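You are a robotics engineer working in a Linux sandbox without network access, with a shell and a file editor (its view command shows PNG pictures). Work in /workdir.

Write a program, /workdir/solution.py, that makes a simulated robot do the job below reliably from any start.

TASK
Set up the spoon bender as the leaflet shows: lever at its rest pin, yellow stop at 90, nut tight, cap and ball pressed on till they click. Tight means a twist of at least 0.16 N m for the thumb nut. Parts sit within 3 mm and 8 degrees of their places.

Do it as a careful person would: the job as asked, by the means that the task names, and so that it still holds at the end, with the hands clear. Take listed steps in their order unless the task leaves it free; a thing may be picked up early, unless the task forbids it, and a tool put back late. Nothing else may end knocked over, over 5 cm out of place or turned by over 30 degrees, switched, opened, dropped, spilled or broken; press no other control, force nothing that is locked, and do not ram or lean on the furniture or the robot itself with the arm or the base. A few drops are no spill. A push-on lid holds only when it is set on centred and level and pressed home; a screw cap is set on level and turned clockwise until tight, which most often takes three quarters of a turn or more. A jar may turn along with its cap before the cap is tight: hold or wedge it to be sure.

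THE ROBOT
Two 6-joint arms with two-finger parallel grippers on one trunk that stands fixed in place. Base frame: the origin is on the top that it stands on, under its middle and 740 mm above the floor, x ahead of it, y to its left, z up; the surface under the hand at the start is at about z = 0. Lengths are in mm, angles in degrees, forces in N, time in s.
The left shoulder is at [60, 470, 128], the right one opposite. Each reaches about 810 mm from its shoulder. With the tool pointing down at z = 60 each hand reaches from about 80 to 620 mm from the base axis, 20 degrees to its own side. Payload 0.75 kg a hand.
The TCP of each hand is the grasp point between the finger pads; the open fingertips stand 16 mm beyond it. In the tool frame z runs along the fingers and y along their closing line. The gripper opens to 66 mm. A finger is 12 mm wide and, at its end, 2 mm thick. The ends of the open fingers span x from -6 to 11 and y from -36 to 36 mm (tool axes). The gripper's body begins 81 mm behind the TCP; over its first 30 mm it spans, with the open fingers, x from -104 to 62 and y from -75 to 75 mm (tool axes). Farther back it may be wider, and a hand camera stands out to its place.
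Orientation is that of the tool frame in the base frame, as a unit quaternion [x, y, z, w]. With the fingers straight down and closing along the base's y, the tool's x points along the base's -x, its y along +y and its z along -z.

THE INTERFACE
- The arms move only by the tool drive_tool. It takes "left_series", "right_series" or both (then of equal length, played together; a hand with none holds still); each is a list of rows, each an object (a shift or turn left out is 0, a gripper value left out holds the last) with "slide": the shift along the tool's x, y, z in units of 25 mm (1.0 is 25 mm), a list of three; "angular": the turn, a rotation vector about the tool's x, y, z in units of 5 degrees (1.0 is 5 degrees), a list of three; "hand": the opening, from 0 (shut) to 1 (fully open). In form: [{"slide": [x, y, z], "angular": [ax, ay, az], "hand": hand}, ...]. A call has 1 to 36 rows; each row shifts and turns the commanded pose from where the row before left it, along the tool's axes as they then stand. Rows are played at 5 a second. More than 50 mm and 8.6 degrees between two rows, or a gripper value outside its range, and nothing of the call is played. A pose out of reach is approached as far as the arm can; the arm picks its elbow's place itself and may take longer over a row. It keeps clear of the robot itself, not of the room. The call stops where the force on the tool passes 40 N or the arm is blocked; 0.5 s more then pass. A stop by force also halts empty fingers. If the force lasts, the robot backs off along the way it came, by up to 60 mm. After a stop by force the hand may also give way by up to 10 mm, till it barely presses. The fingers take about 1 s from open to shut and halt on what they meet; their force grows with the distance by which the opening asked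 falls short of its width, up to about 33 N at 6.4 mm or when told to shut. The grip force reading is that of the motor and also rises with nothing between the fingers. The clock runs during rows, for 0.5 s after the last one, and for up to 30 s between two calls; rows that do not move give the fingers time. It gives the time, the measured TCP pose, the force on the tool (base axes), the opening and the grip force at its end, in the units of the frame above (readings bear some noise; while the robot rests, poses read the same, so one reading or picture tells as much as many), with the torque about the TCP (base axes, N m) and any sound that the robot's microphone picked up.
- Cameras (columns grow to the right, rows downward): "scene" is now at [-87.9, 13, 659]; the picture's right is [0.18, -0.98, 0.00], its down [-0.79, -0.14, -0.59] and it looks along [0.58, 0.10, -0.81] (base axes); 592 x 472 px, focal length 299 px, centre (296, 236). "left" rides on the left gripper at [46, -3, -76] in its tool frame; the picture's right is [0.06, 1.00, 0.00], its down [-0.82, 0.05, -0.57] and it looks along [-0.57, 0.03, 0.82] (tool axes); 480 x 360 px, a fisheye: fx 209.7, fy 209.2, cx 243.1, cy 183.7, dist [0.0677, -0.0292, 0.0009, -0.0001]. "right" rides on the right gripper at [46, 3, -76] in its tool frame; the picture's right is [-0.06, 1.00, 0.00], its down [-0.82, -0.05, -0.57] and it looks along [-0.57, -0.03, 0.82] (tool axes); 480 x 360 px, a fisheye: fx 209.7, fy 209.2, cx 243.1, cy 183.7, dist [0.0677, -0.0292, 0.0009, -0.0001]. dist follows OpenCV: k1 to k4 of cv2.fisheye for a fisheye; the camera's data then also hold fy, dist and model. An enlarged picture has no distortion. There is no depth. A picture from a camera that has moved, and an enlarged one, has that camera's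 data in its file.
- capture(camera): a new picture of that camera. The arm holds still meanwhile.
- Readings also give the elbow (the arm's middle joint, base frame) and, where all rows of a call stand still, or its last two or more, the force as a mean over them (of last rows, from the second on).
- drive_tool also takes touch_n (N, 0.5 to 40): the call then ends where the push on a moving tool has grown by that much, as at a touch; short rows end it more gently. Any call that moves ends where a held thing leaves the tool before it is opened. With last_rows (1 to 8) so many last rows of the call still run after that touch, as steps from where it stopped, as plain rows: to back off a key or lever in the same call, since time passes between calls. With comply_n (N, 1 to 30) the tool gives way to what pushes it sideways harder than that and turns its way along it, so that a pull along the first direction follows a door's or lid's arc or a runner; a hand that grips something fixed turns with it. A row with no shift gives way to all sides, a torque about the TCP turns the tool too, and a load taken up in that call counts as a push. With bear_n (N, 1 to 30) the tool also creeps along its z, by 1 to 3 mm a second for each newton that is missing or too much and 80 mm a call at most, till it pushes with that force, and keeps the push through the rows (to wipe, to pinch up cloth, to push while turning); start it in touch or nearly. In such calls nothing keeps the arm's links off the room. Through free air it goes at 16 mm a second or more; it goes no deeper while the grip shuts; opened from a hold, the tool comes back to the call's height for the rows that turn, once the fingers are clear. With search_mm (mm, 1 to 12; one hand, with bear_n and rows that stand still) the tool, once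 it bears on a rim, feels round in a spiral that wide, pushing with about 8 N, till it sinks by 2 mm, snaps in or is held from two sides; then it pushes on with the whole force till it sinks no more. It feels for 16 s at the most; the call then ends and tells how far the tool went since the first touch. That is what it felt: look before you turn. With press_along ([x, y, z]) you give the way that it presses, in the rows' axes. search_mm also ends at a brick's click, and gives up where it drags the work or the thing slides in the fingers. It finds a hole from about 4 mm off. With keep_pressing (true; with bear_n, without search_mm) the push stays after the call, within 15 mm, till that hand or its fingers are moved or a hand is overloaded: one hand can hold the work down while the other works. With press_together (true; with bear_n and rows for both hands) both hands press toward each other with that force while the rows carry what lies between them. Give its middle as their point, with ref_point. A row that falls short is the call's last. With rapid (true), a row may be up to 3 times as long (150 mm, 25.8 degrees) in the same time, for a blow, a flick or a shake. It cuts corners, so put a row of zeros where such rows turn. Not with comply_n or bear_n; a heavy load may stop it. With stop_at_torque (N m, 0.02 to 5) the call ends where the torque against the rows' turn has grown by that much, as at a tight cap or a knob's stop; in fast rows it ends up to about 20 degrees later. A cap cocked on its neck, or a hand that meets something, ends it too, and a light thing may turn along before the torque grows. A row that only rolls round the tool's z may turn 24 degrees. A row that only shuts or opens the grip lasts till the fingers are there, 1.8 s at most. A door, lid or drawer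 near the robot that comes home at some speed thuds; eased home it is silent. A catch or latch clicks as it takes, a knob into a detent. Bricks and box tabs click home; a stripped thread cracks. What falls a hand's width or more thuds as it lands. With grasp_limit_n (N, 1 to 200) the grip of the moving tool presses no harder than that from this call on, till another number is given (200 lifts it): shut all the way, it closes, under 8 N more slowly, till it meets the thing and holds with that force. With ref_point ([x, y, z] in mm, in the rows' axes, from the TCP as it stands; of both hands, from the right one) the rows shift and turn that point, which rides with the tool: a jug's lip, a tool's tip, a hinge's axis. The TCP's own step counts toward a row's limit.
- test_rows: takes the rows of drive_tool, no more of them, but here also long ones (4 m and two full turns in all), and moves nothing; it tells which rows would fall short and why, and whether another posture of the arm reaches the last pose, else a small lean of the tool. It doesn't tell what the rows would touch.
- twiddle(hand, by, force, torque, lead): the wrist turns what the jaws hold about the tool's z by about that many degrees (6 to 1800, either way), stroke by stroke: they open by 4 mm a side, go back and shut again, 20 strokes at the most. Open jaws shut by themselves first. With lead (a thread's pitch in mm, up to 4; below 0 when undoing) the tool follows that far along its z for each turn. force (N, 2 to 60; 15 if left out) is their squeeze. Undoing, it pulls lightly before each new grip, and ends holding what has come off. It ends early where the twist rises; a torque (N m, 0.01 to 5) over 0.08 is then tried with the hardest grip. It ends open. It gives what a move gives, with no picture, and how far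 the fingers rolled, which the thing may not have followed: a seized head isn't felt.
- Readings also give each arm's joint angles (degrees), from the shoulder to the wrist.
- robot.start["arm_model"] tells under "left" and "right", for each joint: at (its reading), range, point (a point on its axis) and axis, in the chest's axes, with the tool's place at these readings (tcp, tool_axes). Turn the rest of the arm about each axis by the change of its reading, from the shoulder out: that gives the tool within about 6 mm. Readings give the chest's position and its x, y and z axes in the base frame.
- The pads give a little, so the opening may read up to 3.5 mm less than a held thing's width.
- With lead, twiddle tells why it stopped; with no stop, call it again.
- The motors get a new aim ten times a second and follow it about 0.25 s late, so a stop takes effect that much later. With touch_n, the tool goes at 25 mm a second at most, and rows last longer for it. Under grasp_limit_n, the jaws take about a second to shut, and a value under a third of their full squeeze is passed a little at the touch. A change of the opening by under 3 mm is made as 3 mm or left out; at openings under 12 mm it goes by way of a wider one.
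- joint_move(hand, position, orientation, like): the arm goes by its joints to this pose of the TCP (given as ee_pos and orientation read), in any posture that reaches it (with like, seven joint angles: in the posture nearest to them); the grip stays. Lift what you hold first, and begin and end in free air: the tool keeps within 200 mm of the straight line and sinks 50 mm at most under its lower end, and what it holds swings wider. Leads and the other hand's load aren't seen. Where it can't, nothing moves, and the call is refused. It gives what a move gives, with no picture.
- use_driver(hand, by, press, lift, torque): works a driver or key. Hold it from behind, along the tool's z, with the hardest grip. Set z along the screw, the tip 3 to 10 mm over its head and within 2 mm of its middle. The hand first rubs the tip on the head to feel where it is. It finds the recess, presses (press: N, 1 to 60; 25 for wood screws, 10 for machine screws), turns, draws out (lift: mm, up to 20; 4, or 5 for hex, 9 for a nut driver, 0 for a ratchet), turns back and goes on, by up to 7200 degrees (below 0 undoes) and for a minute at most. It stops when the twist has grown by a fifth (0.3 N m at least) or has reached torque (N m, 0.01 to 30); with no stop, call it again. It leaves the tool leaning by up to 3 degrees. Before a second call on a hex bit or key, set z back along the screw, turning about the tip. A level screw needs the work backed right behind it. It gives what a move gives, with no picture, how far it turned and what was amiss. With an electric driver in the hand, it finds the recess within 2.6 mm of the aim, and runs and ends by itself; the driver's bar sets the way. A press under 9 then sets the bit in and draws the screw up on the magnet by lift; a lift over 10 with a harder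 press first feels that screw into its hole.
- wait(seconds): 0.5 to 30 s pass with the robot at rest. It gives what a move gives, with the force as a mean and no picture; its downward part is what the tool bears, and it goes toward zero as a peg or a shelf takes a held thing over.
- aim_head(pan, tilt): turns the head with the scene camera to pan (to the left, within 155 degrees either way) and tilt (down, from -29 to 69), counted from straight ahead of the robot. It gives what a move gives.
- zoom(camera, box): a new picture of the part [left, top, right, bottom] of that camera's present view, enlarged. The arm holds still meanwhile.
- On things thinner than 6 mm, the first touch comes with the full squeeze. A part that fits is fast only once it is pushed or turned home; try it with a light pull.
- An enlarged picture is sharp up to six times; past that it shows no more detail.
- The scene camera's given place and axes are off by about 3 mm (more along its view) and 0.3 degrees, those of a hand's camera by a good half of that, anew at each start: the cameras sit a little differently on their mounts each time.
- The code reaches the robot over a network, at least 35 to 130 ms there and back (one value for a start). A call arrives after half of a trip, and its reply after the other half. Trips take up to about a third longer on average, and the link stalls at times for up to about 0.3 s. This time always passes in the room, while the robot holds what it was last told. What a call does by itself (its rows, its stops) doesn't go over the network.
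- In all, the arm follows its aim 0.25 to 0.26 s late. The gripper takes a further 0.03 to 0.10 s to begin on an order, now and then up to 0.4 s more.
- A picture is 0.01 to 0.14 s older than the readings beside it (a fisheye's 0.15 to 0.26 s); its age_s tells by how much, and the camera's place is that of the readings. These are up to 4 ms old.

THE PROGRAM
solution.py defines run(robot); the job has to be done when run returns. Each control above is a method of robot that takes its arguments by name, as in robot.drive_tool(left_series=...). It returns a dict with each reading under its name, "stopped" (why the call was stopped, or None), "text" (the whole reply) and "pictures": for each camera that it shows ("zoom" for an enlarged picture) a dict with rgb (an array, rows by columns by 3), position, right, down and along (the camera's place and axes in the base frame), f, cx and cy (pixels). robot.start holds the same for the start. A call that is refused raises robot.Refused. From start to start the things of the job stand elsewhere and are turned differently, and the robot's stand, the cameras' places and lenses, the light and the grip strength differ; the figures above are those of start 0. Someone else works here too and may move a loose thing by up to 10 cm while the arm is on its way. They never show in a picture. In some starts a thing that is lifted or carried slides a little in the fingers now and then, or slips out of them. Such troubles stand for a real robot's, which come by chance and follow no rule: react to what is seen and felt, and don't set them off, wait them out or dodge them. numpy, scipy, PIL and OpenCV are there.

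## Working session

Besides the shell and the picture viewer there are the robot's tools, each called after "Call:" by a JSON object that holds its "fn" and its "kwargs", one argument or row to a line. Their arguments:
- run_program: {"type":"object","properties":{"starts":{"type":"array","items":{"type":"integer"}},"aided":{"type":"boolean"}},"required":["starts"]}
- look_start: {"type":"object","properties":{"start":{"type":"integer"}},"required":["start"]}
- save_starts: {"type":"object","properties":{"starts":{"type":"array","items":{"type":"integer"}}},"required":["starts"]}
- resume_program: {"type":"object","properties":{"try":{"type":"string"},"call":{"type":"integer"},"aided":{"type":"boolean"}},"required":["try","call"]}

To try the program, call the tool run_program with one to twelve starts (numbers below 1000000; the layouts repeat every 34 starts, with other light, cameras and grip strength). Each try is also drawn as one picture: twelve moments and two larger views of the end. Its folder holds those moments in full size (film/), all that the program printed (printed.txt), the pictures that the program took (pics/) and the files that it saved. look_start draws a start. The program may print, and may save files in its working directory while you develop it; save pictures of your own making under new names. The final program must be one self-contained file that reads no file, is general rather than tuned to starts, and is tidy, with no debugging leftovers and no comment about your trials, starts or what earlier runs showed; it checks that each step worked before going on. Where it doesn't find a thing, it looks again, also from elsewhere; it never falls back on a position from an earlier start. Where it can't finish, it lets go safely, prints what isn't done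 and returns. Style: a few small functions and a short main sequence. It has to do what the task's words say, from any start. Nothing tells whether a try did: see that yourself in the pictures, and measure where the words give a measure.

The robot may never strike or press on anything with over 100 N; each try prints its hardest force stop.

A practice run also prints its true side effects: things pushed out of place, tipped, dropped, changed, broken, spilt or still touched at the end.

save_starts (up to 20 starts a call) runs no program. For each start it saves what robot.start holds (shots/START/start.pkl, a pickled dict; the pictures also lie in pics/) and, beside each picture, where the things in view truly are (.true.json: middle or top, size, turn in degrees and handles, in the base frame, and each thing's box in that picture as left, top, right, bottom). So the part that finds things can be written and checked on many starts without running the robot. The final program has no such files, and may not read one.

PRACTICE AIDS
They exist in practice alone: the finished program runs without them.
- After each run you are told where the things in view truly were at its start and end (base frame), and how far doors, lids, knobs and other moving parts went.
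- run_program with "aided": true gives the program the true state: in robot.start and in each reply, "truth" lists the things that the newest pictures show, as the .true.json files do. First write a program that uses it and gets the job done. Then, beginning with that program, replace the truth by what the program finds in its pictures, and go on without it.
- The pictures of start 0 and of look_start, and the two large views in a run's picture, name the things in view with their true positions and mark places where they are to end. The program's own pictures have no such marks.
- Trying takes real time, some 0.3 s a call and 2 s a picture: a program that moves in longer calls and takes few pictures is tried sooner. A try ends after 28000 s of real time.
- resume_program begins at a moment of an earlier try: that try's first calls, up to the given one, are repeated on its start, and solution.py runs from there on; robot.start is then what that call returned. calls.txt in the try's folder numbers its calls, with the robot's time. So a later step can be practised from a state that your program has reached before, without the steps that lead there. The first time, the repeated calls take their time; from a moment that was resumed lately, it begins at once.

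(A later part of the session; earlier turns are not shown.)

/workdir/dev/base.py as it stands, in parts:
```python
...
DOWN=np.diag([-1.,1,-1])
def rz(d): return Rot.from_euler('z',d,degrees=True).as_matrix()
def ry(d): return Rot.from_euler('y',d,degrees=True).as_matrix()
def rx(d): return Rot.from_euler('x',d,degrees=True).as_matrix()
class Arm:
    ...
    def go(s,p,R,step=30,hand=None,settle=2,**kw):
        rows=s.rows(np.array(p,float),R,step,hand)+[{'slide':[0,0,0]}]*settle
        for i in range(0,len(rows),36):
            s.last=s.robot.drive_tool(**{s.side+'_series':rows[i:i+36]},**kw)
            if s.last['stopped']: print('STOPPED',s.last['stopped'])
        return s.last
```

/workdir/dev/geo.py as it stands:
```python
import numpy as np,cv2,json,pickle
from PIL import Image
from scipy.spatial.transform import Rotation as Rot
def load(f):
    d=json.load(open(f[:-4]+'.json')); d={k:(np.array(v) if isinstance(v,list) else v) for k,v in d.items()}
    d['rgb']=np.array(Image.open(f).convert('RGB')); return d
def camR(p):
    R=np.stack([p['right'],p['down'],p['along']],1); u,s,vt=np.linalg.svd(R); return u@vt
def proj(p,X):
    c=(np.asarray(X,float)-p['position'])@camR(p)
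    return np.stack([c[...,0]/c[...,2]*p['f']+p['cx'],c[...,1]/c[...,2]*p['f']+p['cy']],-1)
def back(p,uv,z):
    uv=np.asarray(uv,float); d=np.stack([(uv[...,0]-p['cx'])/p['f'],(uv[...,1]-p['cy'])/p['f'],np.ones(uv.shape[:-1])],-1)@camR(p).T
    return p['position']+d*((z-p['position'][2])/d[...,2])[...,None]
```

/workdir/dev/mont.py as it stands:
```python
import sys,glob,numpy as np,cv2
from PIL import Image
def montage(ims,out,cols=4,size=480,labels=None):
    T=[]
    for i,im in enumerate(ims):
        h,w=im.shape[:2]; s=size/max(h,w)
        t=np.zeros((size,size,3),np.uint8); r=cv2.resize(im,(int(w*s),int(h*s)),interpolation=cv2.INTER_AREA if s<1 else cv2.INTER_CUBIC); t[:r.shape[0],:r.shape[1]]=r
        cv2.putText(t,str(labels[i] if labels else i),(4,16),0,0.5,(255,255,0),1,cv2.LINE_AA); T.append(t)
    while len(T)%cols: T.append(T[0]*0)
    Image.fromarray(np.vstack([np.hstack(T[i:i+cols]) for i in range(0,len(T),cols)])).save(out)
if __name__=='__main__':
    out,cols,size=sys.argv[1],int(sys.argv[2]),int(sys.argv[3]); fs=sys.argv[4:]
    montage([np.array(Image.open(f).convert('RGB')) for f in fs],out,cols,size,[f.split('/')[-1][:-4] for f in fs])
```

View /workdir/view/m.png

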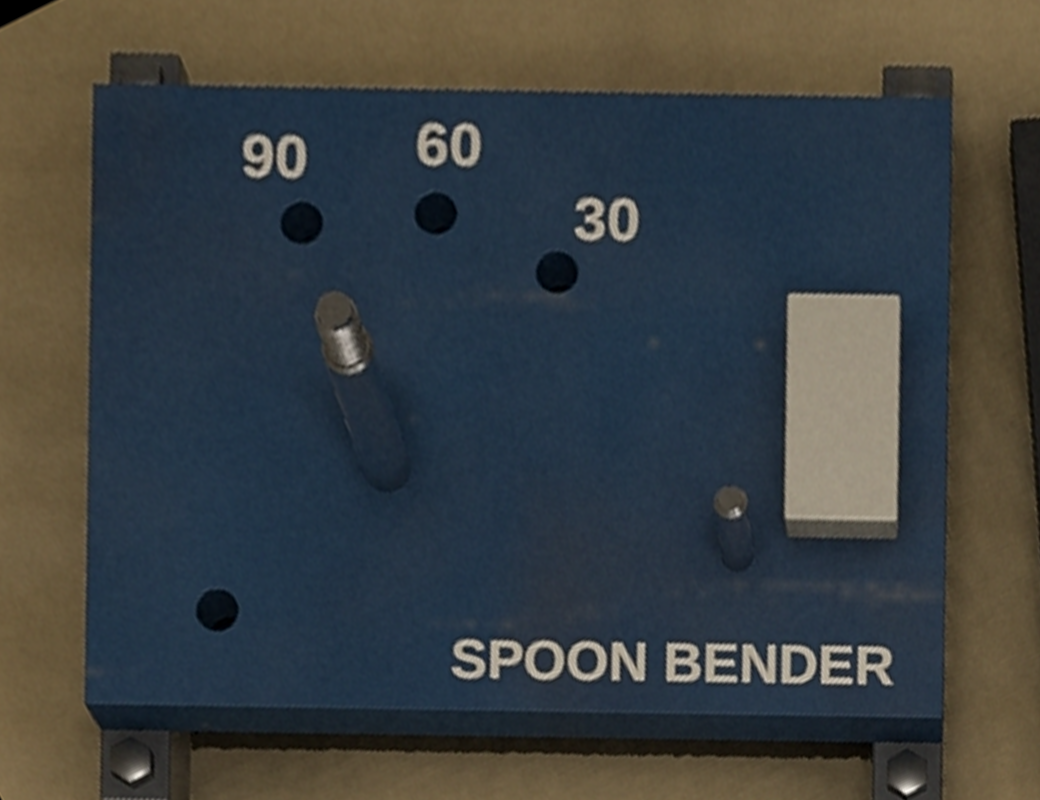

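```bash
cd /workdir; cat > dev/plate0.py <<'EOF'
import sys; sys.path.insert(0,'dev')
from geo import *
from scipy.optimize import least_squares
ZP=28.
def rect(p,C,R,S=3,ext=(-90,160,-80,110)):
    # C,R: camera pose in plate frame
    gy,gx=np.mgrid[ext[2]:ext[3]:1/S,ext[0]:ext[1]:1/S]
    c=(np.stack([gx,gy,0*gx],-1)-C)@R
    z=np.maximum(c[...,2],1e-3)
    u=(c[...,0]/z*p['f']+p['cx']).astype(np.float32); v=(c[...,1]/z*p['f']+p['cy']).astype(np.float32)
    return cv2.remap(p['rgb'],u,v,cv2.INTER_LINEAR).astype(np.float32)
def blobs(im,S=3,ext=(-90,160,-80,110)):
    r=cv2.GaussianBlur(im[...,0],(0,0),0.7); b=cv2.GaussianBlur(im[...,2],(0,0),1)
    k=cv2.getStructuringElement(cv2.MORPH_ELLIPSE,(5*S,5*S))
    bg=cv2.morphologyEx(r,cv2.MORPH_OPEN,k); pk=cv2.dilate(r,k)
    bb=cv2.morphologyEx(b,cv2.MORPH_OPEN,k)
    m=(r-bg>0.5*(pk-bg))&(pk-bg>30)&(bb>1.25*bg)
    n,lab,st,cen=cv2.connectedComponentsWithStats(m.astype(np.uint8))
    out=[(cen[i][0]/S+ext[0],cen[i][1]/S+ext[2],st[i,4]/S/S) for i in range(1,n) if 12<st[i,4]/S/S<80]
    k=cv2.getStructuringElement(cv2.MORPH_ELLIPSE,(14*S,14*S))
    d=np.maximum(b-r,0); cl=cv2.medianBlur(np.clip(d,0,255).astype(np.uint8),25*S|1).astype(np.float32)
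    m=(d<0.6*cl)&(cl>15)
    n,lab,st,cen=cv2.connectedComponentsWithStats(m.astype(np.uint8))
    hol=[(cen[i][0]/S+ext[0],cen[i][1]/S+ext[2],st[i,4]/S/S) for i in range(1,n) if 70<st[i,4]/S/S<100 and abs(st[i,2]-st[i,3])<S and st[i,2]<12*S]
    return np.array(out).reshape(-1,3),np.array(hol).reshape(-1,3)
if __name__=='__main__':
    p=load('runs/003_start1/pics/006_zoom.png')
    a=np.radians(-90+0.0); T=np.array([[np.cos(a),-np.sin(a),0],[np.sin(a),np.cos(a),0],[0,0,1]]); o=np.array([327.6,179.3,ZP])
    im=rect(p,T.T@(p['position']-o),T.T@camR(p))
    g,h=blobs(im); print(np.round(g[np.argsort(g[:,0])],1),np.round(h,1))
EOF
python3 dev/plate0.py
```

```text
[[-35.   80.1  19.2]
 [-25.   76.9  39.3]
 [  9.3  80.3  48.4]
 [ 17.9  80.5  49.8]
 [ 20.4 -48.1  46.3]
 [ 29.  -47.1  42.4]
 [ 39.3 -48.1  50. ]
 [ 49.1 -48.1  41.2]
 [ 49.6  62.2  45.2]
 [ 57.5  62.3  48.7]
 [ 58.  -46.1  17. ]
 [ 73.7 -48.3  56.9]
 [ 82.8 -48.4  50.7]
 [102.3 -48.3  52.2]
 [111.6 -48.4  46.4]
 [121.4 -48.   54.8]] []
```

```bash
cd /workdir; cat > dev/plate1.py <<'EOF'
import sys; sys.path.insert(0,'dev')
from geo import *
from scipy.optimize import least_squares
from scipy.ndimage import map_coordinates
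# geometry: x0,x1,y0,y1,thick, holes(8), r, pad x0,x1,y0,y1,h
G0=np.array([-74,138,-61,95,12, -22,60,11,63,42,48,-43,-36, 5.2, 101,129,-21,35,8.])
def line(a,b,n): 
    a,b=np.array(a,float),np.array(b,float); t=(np.arange(n)+.5)/n
    return a+t[:,None]*(b-a),np.tile((b-a)/np.linalg.norm(b-a),(n,1))
def model(G,C):
    x0,x1,y0,y1,th=G[:5]; P=[];T=[];K=[]
    def add(pt,k): P.append(pt[0]);T.append(pt[1]);K.append(np.full(len(pt[0]),k))
    for a,b,vis in (((x0,y0),(x1,y0),C[1]<G0[2]),((x1,y0),(x1,y1),C[0]>G0[1]),((x1,y1),(x0,y1),C[1]>G0[3]),((x0,y1),(x0,y0),C[0]<G0[0])):
        z=-th if vis else 0
        add(line((*a,z),(*b,z),50),0)
    t=np.arange(24)*np.pi/12
    for h in G[5:13].reshape(4,2):
        add((np.stack([h[0]+G[13]*np.cos(t),h[1]+G[13]*np.sin(t),0*t],1),np.stack([np.sin(t),-np.cos(t),0*t],1)),1)
    x0,x1,y0,y1,h=G[14:]
    for a,b,vis in (((x0,y0),(x1,y0),C[1]<G0[16]),((x1,y0),(x1,y1),C[0]>G0[15]),((x1,y1),(x0,y1),C[1]>G0[17]),((x0,y1),(x0,y0),C[0]<G0[14])):
        z=0 if vis else h
        add(line((*b,z),(*a,z),12),0)
    return np.vstack(P),np.vstack(T),np.concatenate(K)
def pr(p,C,R,X):
    c=(X-C)@R; z=np.maximum(c[:,2],1); return np.stack([c[:,0]/z*p['f']+p['cx']-.5,c[:,1]/z*p['f']+p['cy']-.5],1)
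def chans(p):
    im=cv2.GaussianBlur(p['rgb'].astype(np.float32),(0,0),0.8)
    return [np.clip((im[...,2]-im[...,0])/(im[...,2]+im[...,0]+25),0,0.25)*4,np.log(im[...,2]+8)], im
def match(p,ch,C,R,G,reach):
    P,T,K=model(G,C); uv=pr(p,C,R,P); t=pr(p,C,R,P+0.1*T)-uv; t/=np.linalg.norm(t,axis=1)[:,None]+1e-9
    n=np.stack([t[:,1],-t[:,0]],1)  # toward blue
    s=np.arange(-reach-2,reach+2.1,0.5); q=uv[:,None]+s[None,:,None]*n[:,None]
    prof=np.where(K[:,None]==0,*[map_coordinates(c,[q[...,1],q[...,0]],order=1,mode='nearest') for c in ch[0]])
    g=prof[:,4:]-prof[:,:-4]; s=s[2:-2]
    i=np.argmax(g[:,1:-1]*np.exp(-0.5*(s[1:-1]/reach)**2),1)+1; a=np.arange(len(P))
    ok=(g[a,i]>np.where(K==0,0.3,0.15))&(uv.min(1)>3)&(uv[:,0]<p['rgb'].shape[1]-3)&(uv[:,1]<p['rgb'].shape[0]-3)
    # refine on intensity edge
    q=uv[:,None]+(s[i][:,None]+np.arange(-3,3.1,.5))[...,None]*n[:,None]
    pf=np.stack([map_coordinates(ch[1][...,k],[q[...,1],q[...,0]],order=1,mode='nearest') for k in range(3)],-1)
    gg=np.linalg.norm(pf[:,2:]-pf[:,:-2],axis=2)**3; off=(gg*np.arange(-2.5,2.6,.5)).sum(1)/(gg.sum(1)+1e-6)
    return uv+(s[i]+off)[:,None]*n,n,ok
def fit(p,C,R,G,reaches=(40,30,20,12,8,4,3,3)):
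    ch=chans(p)
    for reach in reaches:
        m,n,ok=match(p,ch,C,R,G,reach); P=model(G,C)[0]
        def f(x): return np.r_[((pr(p,C+x[:3],Rot.from_rotvec(x[3:]/200).as_matrix()@R,P)-m)*n).sum(1)[ok],x*reach/300]
        x=least_squares(f,np.zeros(6),loss='cauchy',f_scale=max(0.4,reach/6)).x
        C,R=C+x[:3],Rot.from_rotvec(x[3:]/200).as_matrix()@R
    r=f(x)[:-6]
    return C,R,m,n,ok,r
if __name__=='__main__':
    from mont import montage
    V=[];ims=[]
    for run in ('006_start1','006_start4','006_start10'):
        L=pickle.load(open(f'runs/{run}/log.pkl','rb'))['log']
        p=L[0]['pic']; a=np.radians(-90); T=Rot.from_rotvec([0,0,a]).as_matrix()
        hsv=cv2.cvtColor(p['rgb'],cv2.COLOR_RGB2HSV); v,u=np.nonzero((hsv[...,0]>95)&(hsv[...,0]<120)&(hsv[...,1]>110))
        o=back(p,np.stack([u,v],1),28).mean(0)-T@[32,17,0]
        C,R,m,n,ok,r=fit(p,T.T@(p['position']-o),T.T@camR(p),G0)
        T=camR(p)@R.T; o=p['position']-T@C; print(run,o,Rot.from_matrix(T).as_rotvec(degrees=True))
        yaw=Rot.from_matrix(T).as_rotvec()[2]; T=Rot.from_rotvec([0,0,yaw]).as_matrix(); o=p['position']+(o-p['position'])*(p['position'][2]-28)/(p['position'][2]-o[2])
        for e in L:
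            p=e['pic']; C,R,m,n,ok,r=fit(p,T.T@(p['position']-o),T.T@camR(p),G0)
            V.append(dict(run=run,e=e,p=p,C=C,R=R,T=T,o=o,good=(np.abs(r)<1.5).sum()))
            im=p['rgb'].copy()
            for q in pr(p,C,R,model(G0,C)[0]): cv2.circle(im,(int(round(q[0])),int(round(q[1]))),1,(0,255,0),-1)
            ims.append(im)
        print([v['good'] for v in V[-20:]])
    pickle.dump(V,open('dev/V.pkl','wb'))
    montage(ims[:20],'view/m.png',5,300)
EOF
python3 dev/plate1.py
```

```text
006_start1 [323.44902885 177.72250765  34.90059444] [ -0.63365035   1.90826053 -89.66210103]
[np.int64(262), np.int64(240), np.int64(213), np.int64(194), np.int64(214), np.int64(200), np.int64(209), np.int64(220), np.int64(186), np.int64(213), np.int64(251), np.int64(212), np.int64(194), np.int64(199), np.int64(226), np.int64(227), np.int64(189), np.int64(197), np.int64(249), np.int64(198)]
006_start4 [323.01671988 230.08250349  33.47026314] [ -0.49073108   1.85929725 -89.58438802]
[np.int64(264), np.int64(245), np.int64(230), np.int64(227), np.int64(183), np.int64(230), np.int64(227), np.int64(225), np.int64(204), np.int64(217), np.int64(261), np.int64(201), np.int64(211), np.int64(204), np.int64(197), np.int64(241), np.int64(180), np.int64(210), np.int64(268), np.int64(218)]
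006_start10 [324.62253096 175.72296571  39.83967791] [ -0.52051675   1.53839331 -89.65107487]
[np.int64(267), np.int64(235), np.int64(225), np.int64(227), np.int64(207), np.int64(236), np.int64(214), np.int64(215), np.int64(184), np.int64(214), np.int64(254), np.int64(216), np.int64(210), np.int64(201), np.int64(216), np.int64(242), np.int64(179), np.int64(193), np.int64(261), np.int64(205)]
```

View /workdir/view/m.png

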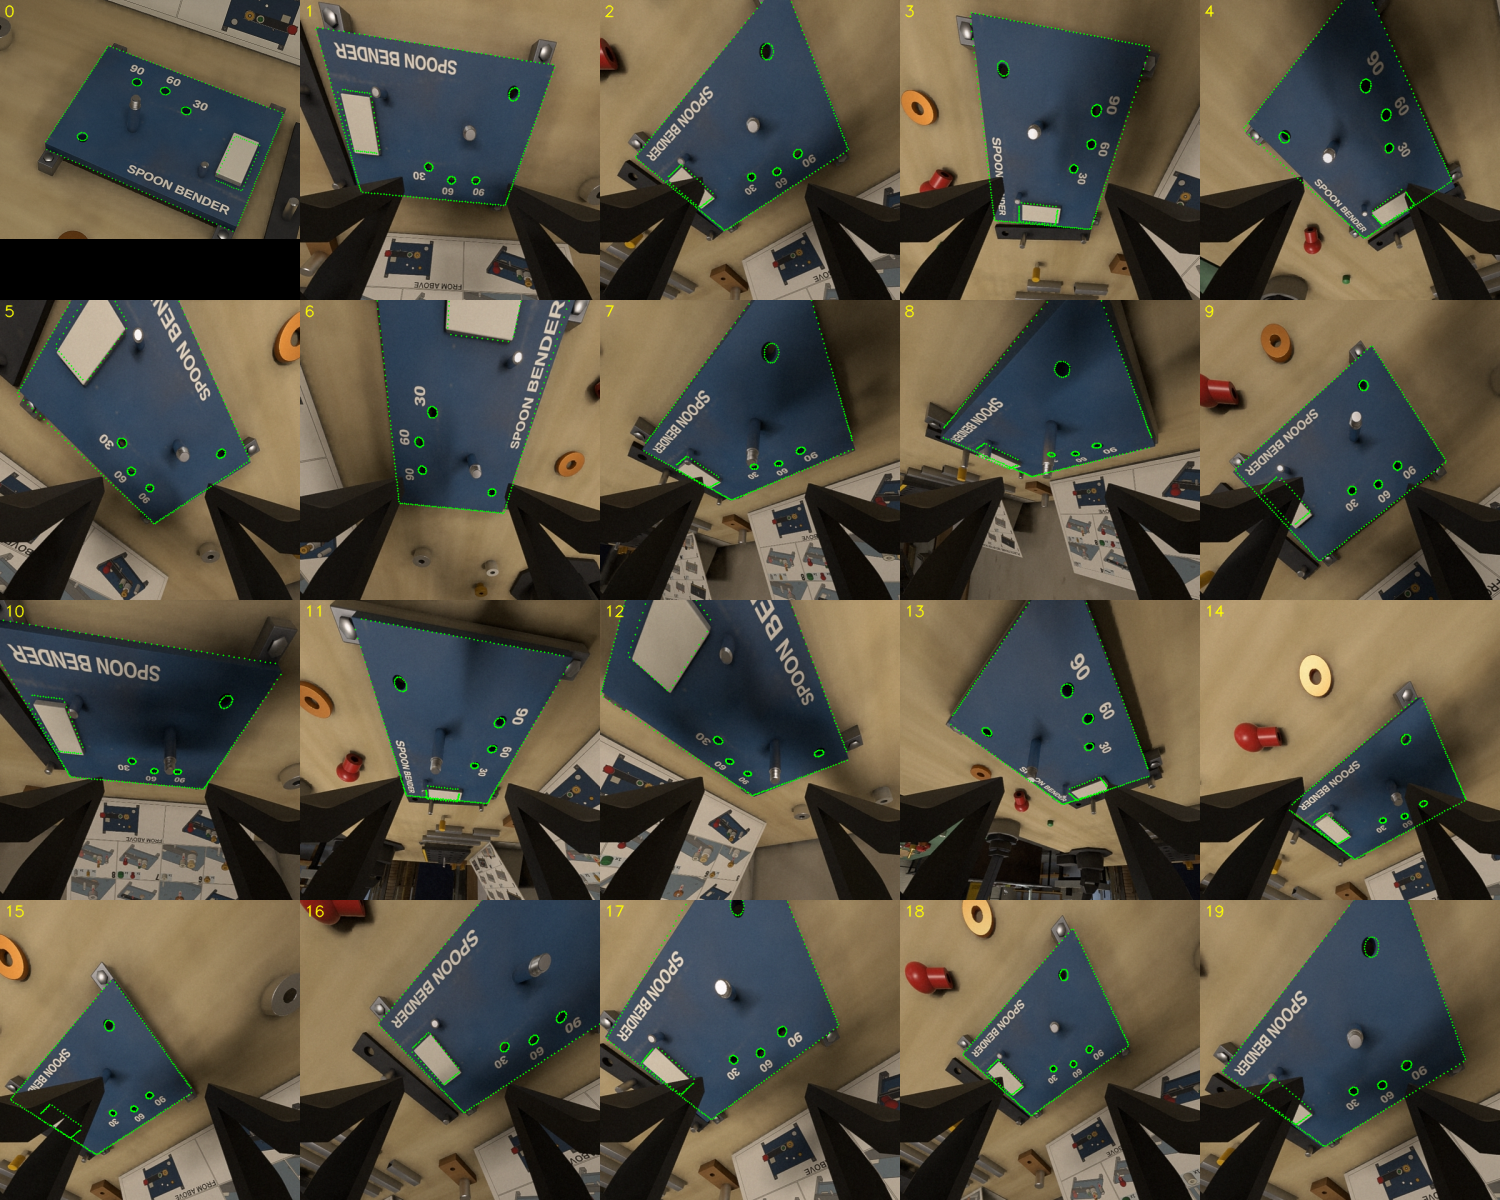

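```bash
cd /workdir; sed -i 's/z=-th if vis else 0/z=0/; s/np.clip((im\[...,2\]-im\[...,0\])\/(im\[...,2\]+im\[...,0\]+25),0,0.25)\*4/np.log(np.maximum(im[...,2]-im[...,0],0)+12)/; s/101,129,-21,35,8/101,129,-18,38,8/' dev/plate1.py
cat > dev/plate2.py <<'EOF'
import sys; sys.path.insert(0,'dev')
from plate1 import *
import scipy.sparse as sp
V=pickle.load(open('dev/V.pkl','rb')); G=G0.copy()
for it in range(4):
    for v in V:
        v['C'],v['R'],v['m'],v['n'],v['ok'],r=fit(v['p'],v['C'],v['R'],G,(8,4,3) if it<2 else (3,3))
    # gauss-newton w/ schur
    for k in range(4):
        H=np.zeros((len(G),len(G))); b=np.zeros(len(G)); keep=[]
        for v in V:
            def f(x):
                return ((pr(v['p'],v['C']+x[:3],Rot.from_rotvec(x[3:6]/200).as_matrix()@v['R'],model(G+x[6:],v['C'])[0])-v['m'])*v['n']).sum(1)[v['ok']]
            x=np.zeros(6+len(G)); r=f(x); J=np.stack([(f(x+1e-3*e)-r)/1e-3 for e in np.eye(len(x))],1)
            w=1/(1+(r/0.4)**2); A=J.T@(J*w[:,None]); g=J.T@(w*r)
            Ai=np.linalg.inv(A[:6,:6]); H+=A[6:,6:]-A[6:,:6]@Ai@A[:6,6:]; b+=g[6:]-A[6:,:6]@Ai@g[:6]; keep.append((Ai,A[:6,6:],g[:6])); v['r']=r
        W=np.full(len(G),1e-2); W[[0,1,2]]=1e8
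        d=-np.linalg.solve(H+np.diag(W),b); G+=d
        for v,(Ai,B,g) in zip(V,keep):
            x=-Ai@(g+B@d); v['C']=v['C']+x[:3]; v['R']=Rot.from_rotvec(x[3:6]/200).as_matrix()@v['R']
    print(np.round(G,2), np.median(np.abs(np.concatenate([v['r'] for v in V]))))
pickle.dump((V,G),open('dev/V2.pkl','wb'))
for v in V[::20]:
    p=v['p'];T=camR(p)@v['R'].T; print(p['position']-T@v['C'],Rot.from_matrix(T).as_rotvec(degrees=True))
EOF
python3 dev/plate2.py
```

```text
[-74.   138.   -61.    92.05  12.   -22.03  58.49  11.06  61.41  41.2
  47.35 -41.57 -37.31   5.03 100.05 126.14 -17.51  37.58   8.01] 0.13163644683952147
[-74.   138.   -61.    91.95  12.   -22.04  58.43  11.04  61.35  41.16
  47.3  -41.55 -37.42   5.08 100.01 126.15 -17.51  37.58   7.91] 0.10021356125126513
[-74.   138.   -61.    91.95  12.   -22.05  58.42  11.04  61.35  41.16
  47.3  -41.55 -37.42   5.08  99.98 126.15 -17.5   37.58   7.91] 0.10054172804287315
[-74.   138.   -61.    91.95  12.   -22.05  58.42  11.04  61.35  41.16
  47.3  -41.55 -37.42   5.08  99.95 126.15 -17.5   37.58   7.91] 0.10045496012476045
[323.47355806 177.72316948  35.60501621] [  0.10626406   0.15384296 -90.06737702]
[320.69713711 228.54443096  37.69630366] [-7.29235806e-02  4.92398192e-01 -8.99582999e+01]
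[323.80691575 175.24033079  41.90766852] [ 4.17420898e-02 -2.60934194e-02 -9.00105823e+01]
```

```bash
cd /workdir; cat > dev/err1.py <<'EOF'
import sys; sys.path.insert(0,'dev')
from geo import *
np.set_printoptions(suppress=True,linewidth=200,precision=1)
V,G=pickle.load(open('dev/V2.pkl','rb'))
for k in range(3):
    W=V[20*k:20*k+20]; v=W[0]; p=v['p']; T=camR(p)@v['R'].T; S=1.012
    o=p['position']-T@v['C']*S; T=Rot.from_rotvec([0,0,Rot.from_matrix(T).as_rotvec()[2]]).as_matrix(); print(o)
    for v in W[1:]:
        p=v['p']; rd=v['e']['read']; Rt=Rot.from_quat(rd['left_orientation']).as_matrix(); pt=np.array(rd['left_ee_pos'])
        C=o+T@v['C']*S; R=T@v['R']; dR=R@camR(p).T
        tcp=C+dR@(pt-p['position'])
        rv=Rot.from_matrix(dR).as_rotvec(degrees=True)
        print(np.array(rd['left_joint angles'])[[0,1,3,4,5,6]],'dp',tcp-pt,'rv',rv,'tool rv',Rt.T@rv,'tool dp',Rt.T@(tcp-pt))
print(np.round(Rt.T@(p['position']-pt),2),np.round(Rt.T@camR(p),4).tolist())
EOF
python3 dev/err1.py
```

```text
[328.5 179.4  28.1]
[45.6 12.9 86.8 -0.3 81.  45.4] dp [ 1.5 -2.5  0.2] rv [-0.7 -0.3  3.1] tool rv [ 0.7 -0.3 -3.1] tool dp [-1.5 -2.5 -0.2]
[46.6 13.8 85.4 -0.5 81.4  2.2] dp [ 1.3 -2.6 -0.3] rv [-0.9 -0.3  3.2] tool rv [ 0.4 -0.8 -3.2] tool dp [-2.8 -0.9  0.2]
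[ 47.5  13.8  85.4  -0.4  81.1 -42. ] dp [ 0.9 -2.9 -0.7] rv [-1.  -0.3  3.2] tool rv [-0.3 -1.  -3.2] tool dp [-2.9  0.8  0.6]
[ 48.2  13.2  87.   -0.7  80.8 -86.1] dp [ 0.3 -2.4 -0.4] rv [-1.  -0.1  3.2] tool rv [-0.7 -0.7 -3.2] tool dp [-1.5  1.9  0.3]
[45.9 12.8 87.5 -0.6 80.4 90.5] dp [ 1.6 -2.2 -0.3] rv [-0.6 -0.3  3.2] tool rv [ 0.6  0.3 -3.2] tool dp [ 0.5 -2.7  0.3]
[ 45.9  11.6  89.2  -0.6  80.  135.9] dp [ 1.3 -2.1 -0.5] rv [-0.6 -0.2  3.1] tool rv [ 0.1  0.6 -3.1] tool dp [ 2.1 -1.3  0.5]
[ 48.2 -13.5 126.3  -3.4  37.8   5.3] dp [ 1.8 -0.7  0.2] rv [-2.1  0.8  2.7] tool rv [ 0.5 -0.9 -3.4] tool dp [-1.7  0.8  0.8]
[ 48.6 -22.7 149.  -38.4   5.3  40.3] dp [-1.  -0.   0.9] rv [-2.5  1.5  2. ] tool rv [ 0.3 -0.6 -3.5] tool dp [-0.2 -0.7 -1.1]
[ 46.6  43.2  42.5   0.  119.7   1.8] dp [ 1.8 -3.1 -2.1] rv [ 0.  -1.2  2.7] tool rv [ 0.4 -0.8 -2.8] tool dp [-4.  -0.9  0.4]
[ 66.7  -0.6 112.9 -32.9  60.1  81.3] dp [-1.3 -1.6 -1.2] rv [-1.9  0.1  2.4] tool rv [ 0.4  0.2 -3. ] tool dp [ 1.8 -1.7  0.3]
[ 28.   -3.3 115.5  31.1  57.3 -76.9] dp [2.7 0.4 0.7] rv [-0.4  0.9  3.5] tool rv [-0.9 -0.4 -3.5] tool dp [ 0.   2.7 -0.9]
[ 66.9  19.6  85.  -28.3  88.3 115.7] dp [ 0.1 -2.4 -2.1] rv [-1.5 -0.9  2.5] tool rv [ 0.2  0.4 -3. ] tool dp [ 2.4 -1.8  1. ]
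[  26.4   17.7   87.3   28.    86.1 -113. ] dp [ 2.6 -0.9 -0.1] rv [0.1 0.8 3.3] tool rv [-1.1 -0.5 -3.2] tool dp [ 1.   2.5 -0.5]
[ 56.1   2.4 100.6  -0.8  77.3  11.2] dp [ 0.6 -2.6 -1. ] rv [-0.9 -0.4  3.1] tool rv [ 0.3 -0.9 -3.1] tool dp [-2.3 -1.4  1. ]
[ 38.3   2.5 100.6  -0.5  77.6  -6.5] dp [ 1.3 -2.9 -0.2] rv [-0.7 -0.6  3.1] tool rv [ 0.2 -0.9 -3.2] tool dp [-2.9 -1.2  0.1]
[53.6 24.1 69.7 -0.5 86.9  8.4] dp [ 0.8 -2.7 -0.1] rv [-0.9 -0.4  3.1] tool rv [ 0.4 -0.9 -3.1] tool dp [-2.5 -1.4  0.1]
[43.3 18.7 78.9 -0.6 83.5 -1.5] dp [ 1.6 -2.5 -0.5] rv [-0.9 -0.4  3.2] tool rv [ 0.4 -0.9 -3.2] tool dp [-2.9 -0.6  0.4]
[47.  13.  74.7 -0.5 94.1  1.7] dp [ 1.7 -3.2 -0.8] rv [-0.8 -0.2  3. ] tool rv [ 0.5 -0.7 -3. ] tool dp [-3.5 -1.1  0.6]
[47.  13.7 92.1 -0.5 74.   1.8] dp [ 1.1 -2.4  0.1] rv [-0.9 -0.4  3.2] tool rv [ 0.4 -0.9 -3.2] tool dp [-2.5 -0.9 -0.1]
[325.7 231.   30.3]
[41.8  6.9 94.6 -0.4 79.  42. ] dp [-5.8 -2.9  1.7] rv [-4.   1.3  4. ] tool rv [ 4.   1.3 -4. ] tool dp [ 5.8 -2.9 -1.8]
[42.8  7.5 93.8 -0.5 79.1 -1.2] dp [-6.4 -2.5  1.8] rv [-4.   1.3  4. ] tool rv [ 3.9 -1.8 -4. ] tool dp [ 2.9 -6.2 -1.8]
[ 43.8   7.5  93.9  -0.5  79.  -45.6] dp [-6.2 -2.3  1.8] rv [-4.   1.5  4. ] tool rv [ 1.6 -4.  -4. ] tool dp [-2.2 -6.2 -1.8]
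[ 44.4   6.5  95.7  -0.7  78.3 -89.9] dp [-5.9 -1.7  1.7] rv [-3.9  1.7  4.3] tool rv [-1.5 -4.  -4.3] tool dp [-5.3 -3.1 -1.8]
[41.9  6.4 95.8 -0.5 78.5 86.4] dp [-5.7 -2.4  2. ] rv [-3.9  1.3  4.1] tool rv [ 1.8  3.7 -4.1] tool dp [ 5.7  2.3 -2. ]
[ 41.9   5.5  97.   -0.5  78.2 131.8] dp [-5.8 -2.6  1.9] rv [-3.8  1.3  4.1] tool rv [-1.4  3.8 -4.1] tool dp [ 2.6  5.8 -1.9]
[ 42.  -20.5 132.4   1.8  38.2  -4.4] dp [-1.1  1.8  2.7] rv [-5.1  2.2  4.1] tool rv [ 2.4 -2.  -6.1] tool dp [ 0.5  0.5 -3.4]
[ 40.1 -30.7 154.4  30.8   7.4 -34.3] dp [1.3 8.4 4.6] rv [-4.2  1.8  5.2] tool rv [-1.3 -1.7 -6.6] tool dp [-0.2  6.8 -6.8]
[ 43.3  33.1  60.   -1.2 112.   -1.5] dp [-5.6 -1.3 -0. ] rv [-3.5  0.9  3.4] tool rv [ 4.2 -1.7 -1.8] tool dp [ 2.8 -4.9  1.3]
[ 64.   -8.  121.  -32.5  58.5  79.3] dp [-9.9  2.1 -3.7] rv [-3.9  2.6  3.6] tool rv [ 1.6  2.7 -5. ] tool dp [10.4  2.  -1.8]
[ 21.1  -7.5 120.1  32.   60.2 -83.3] dp [1.5 0.2 7.6] rv [-3.7  1.   5.2] tool rv [-1.7 -3.8 -5. ] tool dp [-3.6  1.5 -6.7]
[ 65.1  12.2  95.8 -28.8  84.7 115.7] dp [-9.5  1.7 -5.2] rv [-3.5  2.   3.4] tool rv [-0.8  3.9 -3.5] tool dp [7.4 7.9 1.7]
[  21.6   13.8   92.8   26.8   86.9 -117.9] dp [ 0.1 -2.1  6.6] rv [-3.2  1.   4.7] tool rv [-3.7 -3.  -3.2] tool dp [-4.5  1.5 -5. ]
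[ 52.5  -4.2 108.4  -0.8  76.3   7.8] dp [-7.9 -2.9  1.5] rv [-3.7  2.   4.2] tool rv [ 4.1 -1.2 -4.1] tool dp [ 3.5 -7.6 -1.5]
[ 33.5  -3.6 107.5  -0.7  76.4 -11.4] dp [-5.9 -3.5  1.4] rv [-4.2  0.7  4.2] tool rv [ 3.5 -2.5 -4.2] tool dp [ 1.7 -6.6 -1.5]
[50.8 16.7 81.  -0.8 82.9  5.8] dp [-6.6 -1.6  2.4] rv [-3.9  1.8  3.8] tool rv [ 4.  -1.4 -3.8] tool dp [ 3.6 -5.8 -2.5]
[39.7 12.4 87.6 -0.8 80.9 -5.1] dp [-5.5 -1.9  1.9] rv [-4.1  1.2  3.9] tool rv [ 3.8 -2.  -3.9] tool dp [ 2.5 -5.2 -1.9]
[43.2  5.5 84.3 -0.7 91.6 -1.8] dp [-6.9 -2.   1.5] rv [-4.2  1.4  3.3] tool rv [ 4.  -1.9 -3.2] tool dp [ 3.5 -6.3 -1.5]
[ 43.2   7.4 100.8  -0.7  71.5  -1.7] dp [-6.1 -2.2  1.9] rv [-4.   1.2  4.4] tool rv [ 3.7 -1.9 -4.5] tool dp [ 2.8 -5.9 -2. ]
[328.8 177.2  34.5]
[45.4 12.8 86.9  0.  81.2 45.2] dp [-2.2 -9.2  3.6] rv [-3.5 -0.7  0.3] tool rv [ 3.5 -0.7 -0.3] tool dp [ 2.2 -9.2 -3.7]
[46.5 13.5 85.8 -0.3 81.4  2. ] dp [-2.1 -9.9  3.9] rv [-3.5 -0.5  0.3] tool rv [ 2.1 -2.8 -0.3] tool dp [-5.4 -8.5 -4. ]
[ 47.2  13.5  85.8  -0.3  81.2 -42.2] dp [ -2.8 -10.4   3.7] rv [-3.5 -0.6  0.3] tool rv [-0.5 -3.5 -0.3] tool dp [-10.3  -2.9  -3.8]
[ 47.7  12.6  87.8  -0.3  80.3 -86.7] dp [ -3.5 -10.2   3.9] rv [-3.4 -0.5  0.4] tool rv [-2.8 -2.1 -0.4] tool dp [-9.7  4.6 -4. ]
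[45.6 12.4 88.1 -0.3 80.3 89.8] dp [-2.1 -9.2  4. ] rv [-3.4 -0.6  0.4] tool rv [ 2.9  1.9 -0.4] tool dp [ 7.9 -5.  -4.1]
[ 45.6  11.2  89.8  -0.4  79.7 135.5] dp [-3.  -9.1  3.6] rv [-3.3 -0.7  0.3] tool rv [ 0.7  3.3 -0.3] tool dp [ 9.1  3.  -3.7]
[ 47.9 -14.  126.8  -2.5  37.8   4.2] dp [ 0.6 -8.6  8.3] rv [-3.5 -0.4  0.5] tool rv [ 1.7 -2.7 -1.5] tool dp [-9.7 -5.6 -4. ]
[ 48.1 -23.1 149.6 -34.8   5.   36.3] dp [-4.5 -8.  10.7] rv [-3.2  0.2 -0.1] tool rv [ 1.6 -2.1 -1.8] tool dp [-9.8 -8.7 -5.1]
[ 46.6  42.4  44.1   0.2 119.    1.5] dp [-3.6 -7.9 -0.1] rv [-3.6 -0.4  0.1] tool rv [ 2.  -2.8  0.9] tool dp [-2.8 -8.1 -1.3]
[ 66.5  -1.4 113.7 -32.3  59.9  80.8] dp [-6.4 -9.1  2.6] rv [-3.1  1.1 -0.7] tool rv [ 3.   1.1 -1. ] tool dp [ 4.2 -9.1 -5.6]
[ 27.6  -3.6 116.   31.3  57.5 -77.2] dp [ 3.1 -6.5  7.5] rv [-2.2 -1.6  1.9] tool rv [-2.4 -2.2 -0.9] tool dp [-9.4  3.1 -3.4]
[ 66.7  19.5  85.3 -28.   88.3 115.7] dp [-5.2 -7.9  0.1] rv [-3.1  1.1 -0.8] tool rv [ 1.7  3.  -0. ] tool dp [ 7.9 -1.9 -4.9]
[  26.3   17.7   87.6   28.    86.3 -113.2] dp [ 0.3 -8.4  4.5] rv [-2.6 -1.6  1.7] tool rv [-3.4 -0.8  0. ] tool dp [-7.3  6.1 -1.1]
[ 55.8   1.9 101.3  -0.5  77.4  11.1] dp [ -3.3 -10.7   3.8] rv [-3.5  0.1  0.4] tool rv [ 2.6 -2.4 -0.4] tool dp [-5.2 -9.8 -3.9]
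[ 38.4   2.1 101.1  -0.5  77.6  -6.5] dp [-1.2 -9.8  3.5] rv [-3.3 -1.   0.4] tool rv [ 1.6 -3.  -0.4] tool dp [-6.  -7.8 -3.6]
[53.2 24.2 69.7 -0.4 87.   8. ] dp [ -3.  -10.2   4.2] rv [-3.6 -0.2  0.1] tool rv [ 2.4 -2.6 -0.1] tool dp [-5.  -9.2 -4.4]
[43.2 18.1 80.1 -0.4 83.1 -1.6] dp [-1.8 -9.6  3.8] rv [-3.4 -0.7  0.3] tool rv [ 1.9 -2.9 -0.3] tool dp [-5.4 -8.1 -4. ]
[46.9 12.2 76.  -0.4 93.7  1.8] dp [-2.5 -9.4  3.1] rv [-3.6 -0.6 -0. ] tool rv [ 2.1 -2.9  0.1] tool dp [-4.8 -8.5 -3.3]
[46.8 13.4 93.1 -0.4 73.5  1.9] dp [-2.1 -9.9  3.8] rv [-3.5 -0.6  0.5] tool rv [ 2.  -2.9 -0.5] tool dp [-5.6 -8.5 -3.9]
[ 46.9  -2.4 -75.9] [[0.061, -0.8175, -0.5726], [0.9981, 0.0499, 0.0351], [-0.0001, -0.5737, 0.8191]]
```

```bash
cd /workdir; cat > dev/err2.py <<'EOF'
import sys; sys.path.insert(0,'dev')
from geo import *
from scipy.optimize import least_squares
np.set_printoptions(suppress=True,linewidth=200,precision=2)
V,G=pickle.load(open('dev/V2.pkl','rb'))
IDX=[0,1,3,4,5,6]
def fk(M,q):
    R=np.eye(3);t=np.zeros(3); ax=[];pts=[]
    for j,i in enumerate(IDX):
        a=np.array(M['axis'][i]);a=a/np.linalg.norm(a);p=np.array(M['point'][i])+[0,0,128]
        ax.append(R@a);pts.append(R@p+t)
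        Rj=Rot.from_rotvec(a*np.radians(q[j]-M['at'][i])).as_matrix()
        t=t+R@(p-Rj@p);R=R@Rj
    return R@(np.array(M['tcp'])+[0,0,128])+t,R@Rot.from_matrix(np.array(M['tool_axes']).T).as_matrix(),np.array(ax),np.array(pts)
def grav(M,q):
    p,R,ax,pts=fk(M,q); cs=[(pts[1]+pts[2])/2,pts[3],p-R[:,2]*110]; ms=[0.8,0.8,0.9]; first=[1,2,4]
    return np.array([sum(m*np.cross(c-pts[j],[0,0,-9.81e-3])@ax[j] for c,m,f in zip(cs,ms,first) if j<=f) for j in range(6)])
if __name__=='__main__':
  for k,run in enumerate(('006_start1','006_start4','006_start10')):
    M=pickle.load(open(f'runs/{run}/log.pkl','rb'))['model']['left']
    W=V[20*k:20*k+20]; v=W[0]; p=v['p']; T0=camR(p)@v['R'].T; S=1.012
    o=p['position']-T0@v['C']*S; yaw=Rot.from_matrix(T0).as_rotvec()[2]
    D=[]
    for v in W[1:]:
        rd=v['e']['read']; q=np.array(rd['left_joint angles'])[IDX]; D.append((q,v,np.array(rd['left_ee_pos']),grav(M,q)))
    print('fk-read',np.abs([fk(M,q)[0]-pt for q,v,pt,g in D]).max(0), np.round(fk(M,[0]*6)[3]).tolist(),fk(M,[0]*6)[0])
    def res(x,pr):
        T=Rot.from_rotvec([np.radians(x[19]),np.radians(x[20]),yaw+np.radians(x[9])]).as_matrix(); out=[]
        for q,v,pt,g in D:
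            p=v['p']; p0,R0=fk(M,q)[:2]; p1,R1=fk(M,q+x[:6]+g*np.r_[0,x[13],x[14],x[15],x[15],0])[:2]; dR=R1@R0.T
            C=p1+dR@(p['position']-p0)+R1@x[10:13]; R=R1@Rot.from_rotvec(np.radians(x[16:19])).as_matrix()@R0.T@camR(p)
            e=Rot.from_matrix(T@v['R']@R.T).as_rotvec(); Ct=o+x[6:9]+T@v['C']*(S+x[21]/100)
            out.append(np.r_[Ct-C+np.cross(e,pt-p['position']),np.degrees(e)*3])
        return np.r_[np.ravel(out),x/pr*0.4]
    for name,pr in (('offs',[3]*6+[3,3,3,.3]+[1.7]*3+[1e-3]*3+[.2]*3+[1e-3]*2+[1]),('offs+grav',[3]*6+[3,3,3,.3]+[1.7]*3+[1]*3+[.2]*3+[1e-3]*2+[1]),('all',[3]*6+[10,10,10,3]+[3]*3+[1]*3+[3]*3+[3]*2+[2])):
        s=least_squares(res,np.zeros(22),args=(np.array(pr),)); r=s.fun[:-22].reshape(-1,6)
        print(name,'rms',np.sqrt((r**2).mean(0))/[1,1,1,3,3,3],'\n   q',s.x[:6],'plate',s.x[6:10],s.x[19:],'cam',s.x[10:13],s.x[16:19],'g',s.x[13:16])
EOF
python3 dev/err2.py
```

```text
fk-read [0.66 0.52 0.56] [[60.0, 470.0, 80.0], [60.0, 470.0, 128.0], [120.0, 470.0, 428.0], [120.0, 470.0, 628.0], [120.0, 470.0, 728.0], [119.0, 470.0, 833.0]] [119.51 470.01 927.92]
offs rms [0.38 0.28 0.33 0.12 0.1  0.06] 
   q [-0.09  0.04  0.18  0.5  -0.9   2.99] plate [-0.37 -0.24  1.    0.03] [-0.    0.    0.07] cam [-0.05 -0.39 -1.8 ] [-0.14 -0.21 -0.01] g [-0. -0.  0.]
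offs+grav rms [0.37 0.28 0.33 0.12 0.1  0.06] 
   q [-0.09  0.12  0.58  0.5  -0.9   2.99] plate [-0.27 -0.34  0.8   0.03] [-0.   0.   0.1] cam [-0.04 -0.39 -1.77] [-0.14 -0.21 -0.01] g [-0.01 -0.1   0.04]
all rms [0.34 0.21 0.32 0.11 0.09 0.06] 
   q [-0.26  0.4   0.65  0.64 -0.98  1.62] plate [-0.42  0.32 -1.64  0.19] [-0.21  0.33  0.19] cam [-0.12 -1.48 -1.79] [-0.1  -0.18 -1.36] g [-0.01 -0.1   0.07]
fk-read [0.52 0.42 0.59] [[60.0, 470.0, 80.0], [60.0, 470.0, 128.0], [120.0, 470.0, 428.0], [120.0, 470.0, 628.0], [120.0, 470.0, 728.0], [120.0, 470.0, 833.0]] [119.41 470.   927.87]
offs rms [0.59 0.32 0.31 0.12 0.08 0.1 ] 
   q [-1.08 -0.36  0.25  3.92 -1.49  2.13] plate [ 4.76 -4.71 -0.75  0.02] [0.   0.   0.24] cam [ 0.57 -0.12  0.09] [ 0.09 -0.17 -0.01] g [-0.  0. -0.]
offs+grav rms [0.57 0.32 0.31 0.11 0.09 0.1 ] 
   q [-1.08 -0.15  0.05  3.91 -1.47  2.13] plate [ 5.13 -4.99 -0.33  0.02] [0.   0.   0.25] cam [ 0.51 -0.11 -0.31] [ 0.09 -0.15 -0.01] g [-0.02  0.02 -0.22]
all rms [0.58 0.32 0.3  0.11 0.08 0.1 ] 
   q [-1.11  0.05  0.08  3.87 -1.52  1.07] plate [ 5.21 -4.46 -2.02  0.05] [0.06 0.22 0.25] cam [ 0.44 -0.98 -0.08] [ 0.08 -0.15 -1.08] g [-0.02  0.02 -0.15]
fk-read [0.37 0.42 0.68] [[60.0, 470.0, 80.0], [60.0, 470.0, 128.0], [120.0, 470.0, 428.0], [120.0, 470.0, 628.0], [120.0, 470.0, 728.0], [120.0, 470.0, 833.0]] [119.52 470.   927.77]
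offs rms [0.45 0.26 0.38 0.08 0.1  0.05] 
   q [-0.09 -0.16 -0.    1.89 -2.7  -0.31] plate [ 4.95 -1.12 -5.15 -0.2 ] [ 0.   -0.    0.55] cam [-0.34  0.2   1.71] [ 0.12 -0.02 -0.  ] g [-0. -0. -0.]
offs+grav rms [0.4  0.25 0.39 0.07 0.1  0.06] 
   q [-0.09  0.11  0.31  1.9  -2.7  -0.31] plate [ 5.32 -1.5  -5.08 -0.2 ] [ 0.   -0.    0.58] cam [-0.39  0.2   1.41] [ 0.12 -0.   -0.  ] g [-0.03 -0.1  -0.14]
all rms [0.4  0.2  0.23 0.06 0.07 0.05] 
   q [ 0.24  0.04  0.3   1.69 -2.67 -0.46] plate [ 4.7  -2.33 -4.84 -0.52] [ 0.32 -0.08  0.51] cam [-0.39  0.07  1.84] [ 0.05 -0.03 -0.18] g [-0.02 -0.11 -0.03]
```

```bash
cd /workdir
cat > dev/kin.py <<'EOF'
SIGN={'left':np.array([-1,1,1,-1,1,-1.]),'right':np.ones(6)}
SH={'left':np.array([60,470,128.]),'right':np.array([60,-470,128.])}
def fk(side,q):
    A=rz(q[0]); B=A@ry(q[1]); C=B@ry(q[2]); R=C@rz(q[3])@ry(q[4])@rz(q[5])
    return SH[side]+B@[60,0,300]+C[:,2]*300+R[:,2]*200,R
def ik(side,p,R):
    w=p-200*R[:,2]-SH[side]; q0=np.arctan2(w[1],w[0]); r=np.hypot(w[0],w[1]); d=np.linalg.norm(w); L=np.hypot(60,300); o=np.arctan2(60,300)
    bend=np.arccos((d*d-L*L-9e4)/(600*L)); q1=np.arctan2(r,w[2])-np.arctan2(300*np.sin(bend),L+300*np.cos(bend))-o
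    q=np.degrees([q0,q1,bend+o]); W=(rz(q[0])@ry(q[1]+q[2])).T@R
    return np.r_[q,Rot.from_matrix(W).as_euler('ZYZ',degrees=True)]
def readq(side,r):
    q=np.array(r[side+'_joint angles'])[[0,1,3,4,5,6]]*SIGN[side]; p=np.array(r[side+'_ee_pos']); R=Rot.from_quat(r[side+'_orientation']).as_matrix()
    p0,R0=fk(side,q)
    def e(p1,R1): return np.r_[(p1-p0)/0.05,Rot.from_matrix(R1@R0.T).as_rotvec(degrees=True)/0.04]
    J=np.stack([e(*fk(side,q+0.01*k))/0.01 for k in np.eye(6)],1)
    return q+np.linalg.solve(J.T@J+np.eye(6)/0.03**2,J.T@e(p,R))
EOF
cat > dev/p3.py <<'EOF'
def run(robot):
    L=Arm(robot,'left'); R=Arm(robot,'right'); log=[]
    R.go([300,-400,260],DOWN)
    rng=np.random.default_rng(0)
    for p in ([320,180,130],[250,-30,110]):
        r=robot.joint_move(hand='left',position=p,orientation=list(Rot.from_matrix(rz(-30)@DOWN).as_quat())); L.cp,L.cR=np.array(p,float),rz(-30)@DOWN
        q0=ik('left',L.cp,L.cR)
        seq=list(np.arange(0,2.1,.2))+list(np.arange(1.8,-2.1,-.2))+list(np.arange(-1.8,0.1,.2))
        for i,s in enumerate(seq):
            q=q0+s*np.array([1,1,-1,1,1,1])
            r=L.go(*fk('left',q),settle=0); log.append((q,readq('left',r),r['left_ft_force'],r['left_ft_torque'],r['left_ee_pos']))
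        for i in range(40):
            q=q0+rng.uniform(-1.5,1.5,6)
            r=L.go(*fk('left',q),settle=0); log.append((q,readq('left',r),r['left_ft_force'],r['left_ft_torque'],r['left_ee_pos']))
    pickle.dump(log,open('log.pkl','wb'))
    if robot.start['left_ee_pos'][0]<340:
      sp=robot.start['pictures']['scene']
      for yaw,tilt,hand in ((0,-35,1),(-90,0,1),(90,0,0.3),(0,-35,0)):
        Rr=rz(yaw)@ry(-tilt)@DOWN if yaw==0 else rx(0)@ry(35)@rz(yaw)@DOWN
        r=L.go([230,230,160],Rr,hand=hand,settle=6)
        c=np.array([230,230,160])-Rr[:,2]*90-sp['position']; u=c@sp['right']/(c@sp['along'])*sp['f']+sp['cx']; v=c@sp['down']/(c@sp['along'])*sp['f']+sp['cy']
        robot.zoom(camera='scene',box=[u-85,v-68,u+85,v+68]); robot.zoom(camera='left',box=[110,40,370,300])
        log.append({k:v for k,v in r.items() if k!='pictures'})
      pickle.dump(log[-4:],open('log2.pkl','wb'))
EOF
cat dev/base.py dev/kin.py dev/p3.py > solution.py
```

```text
(no output)
```

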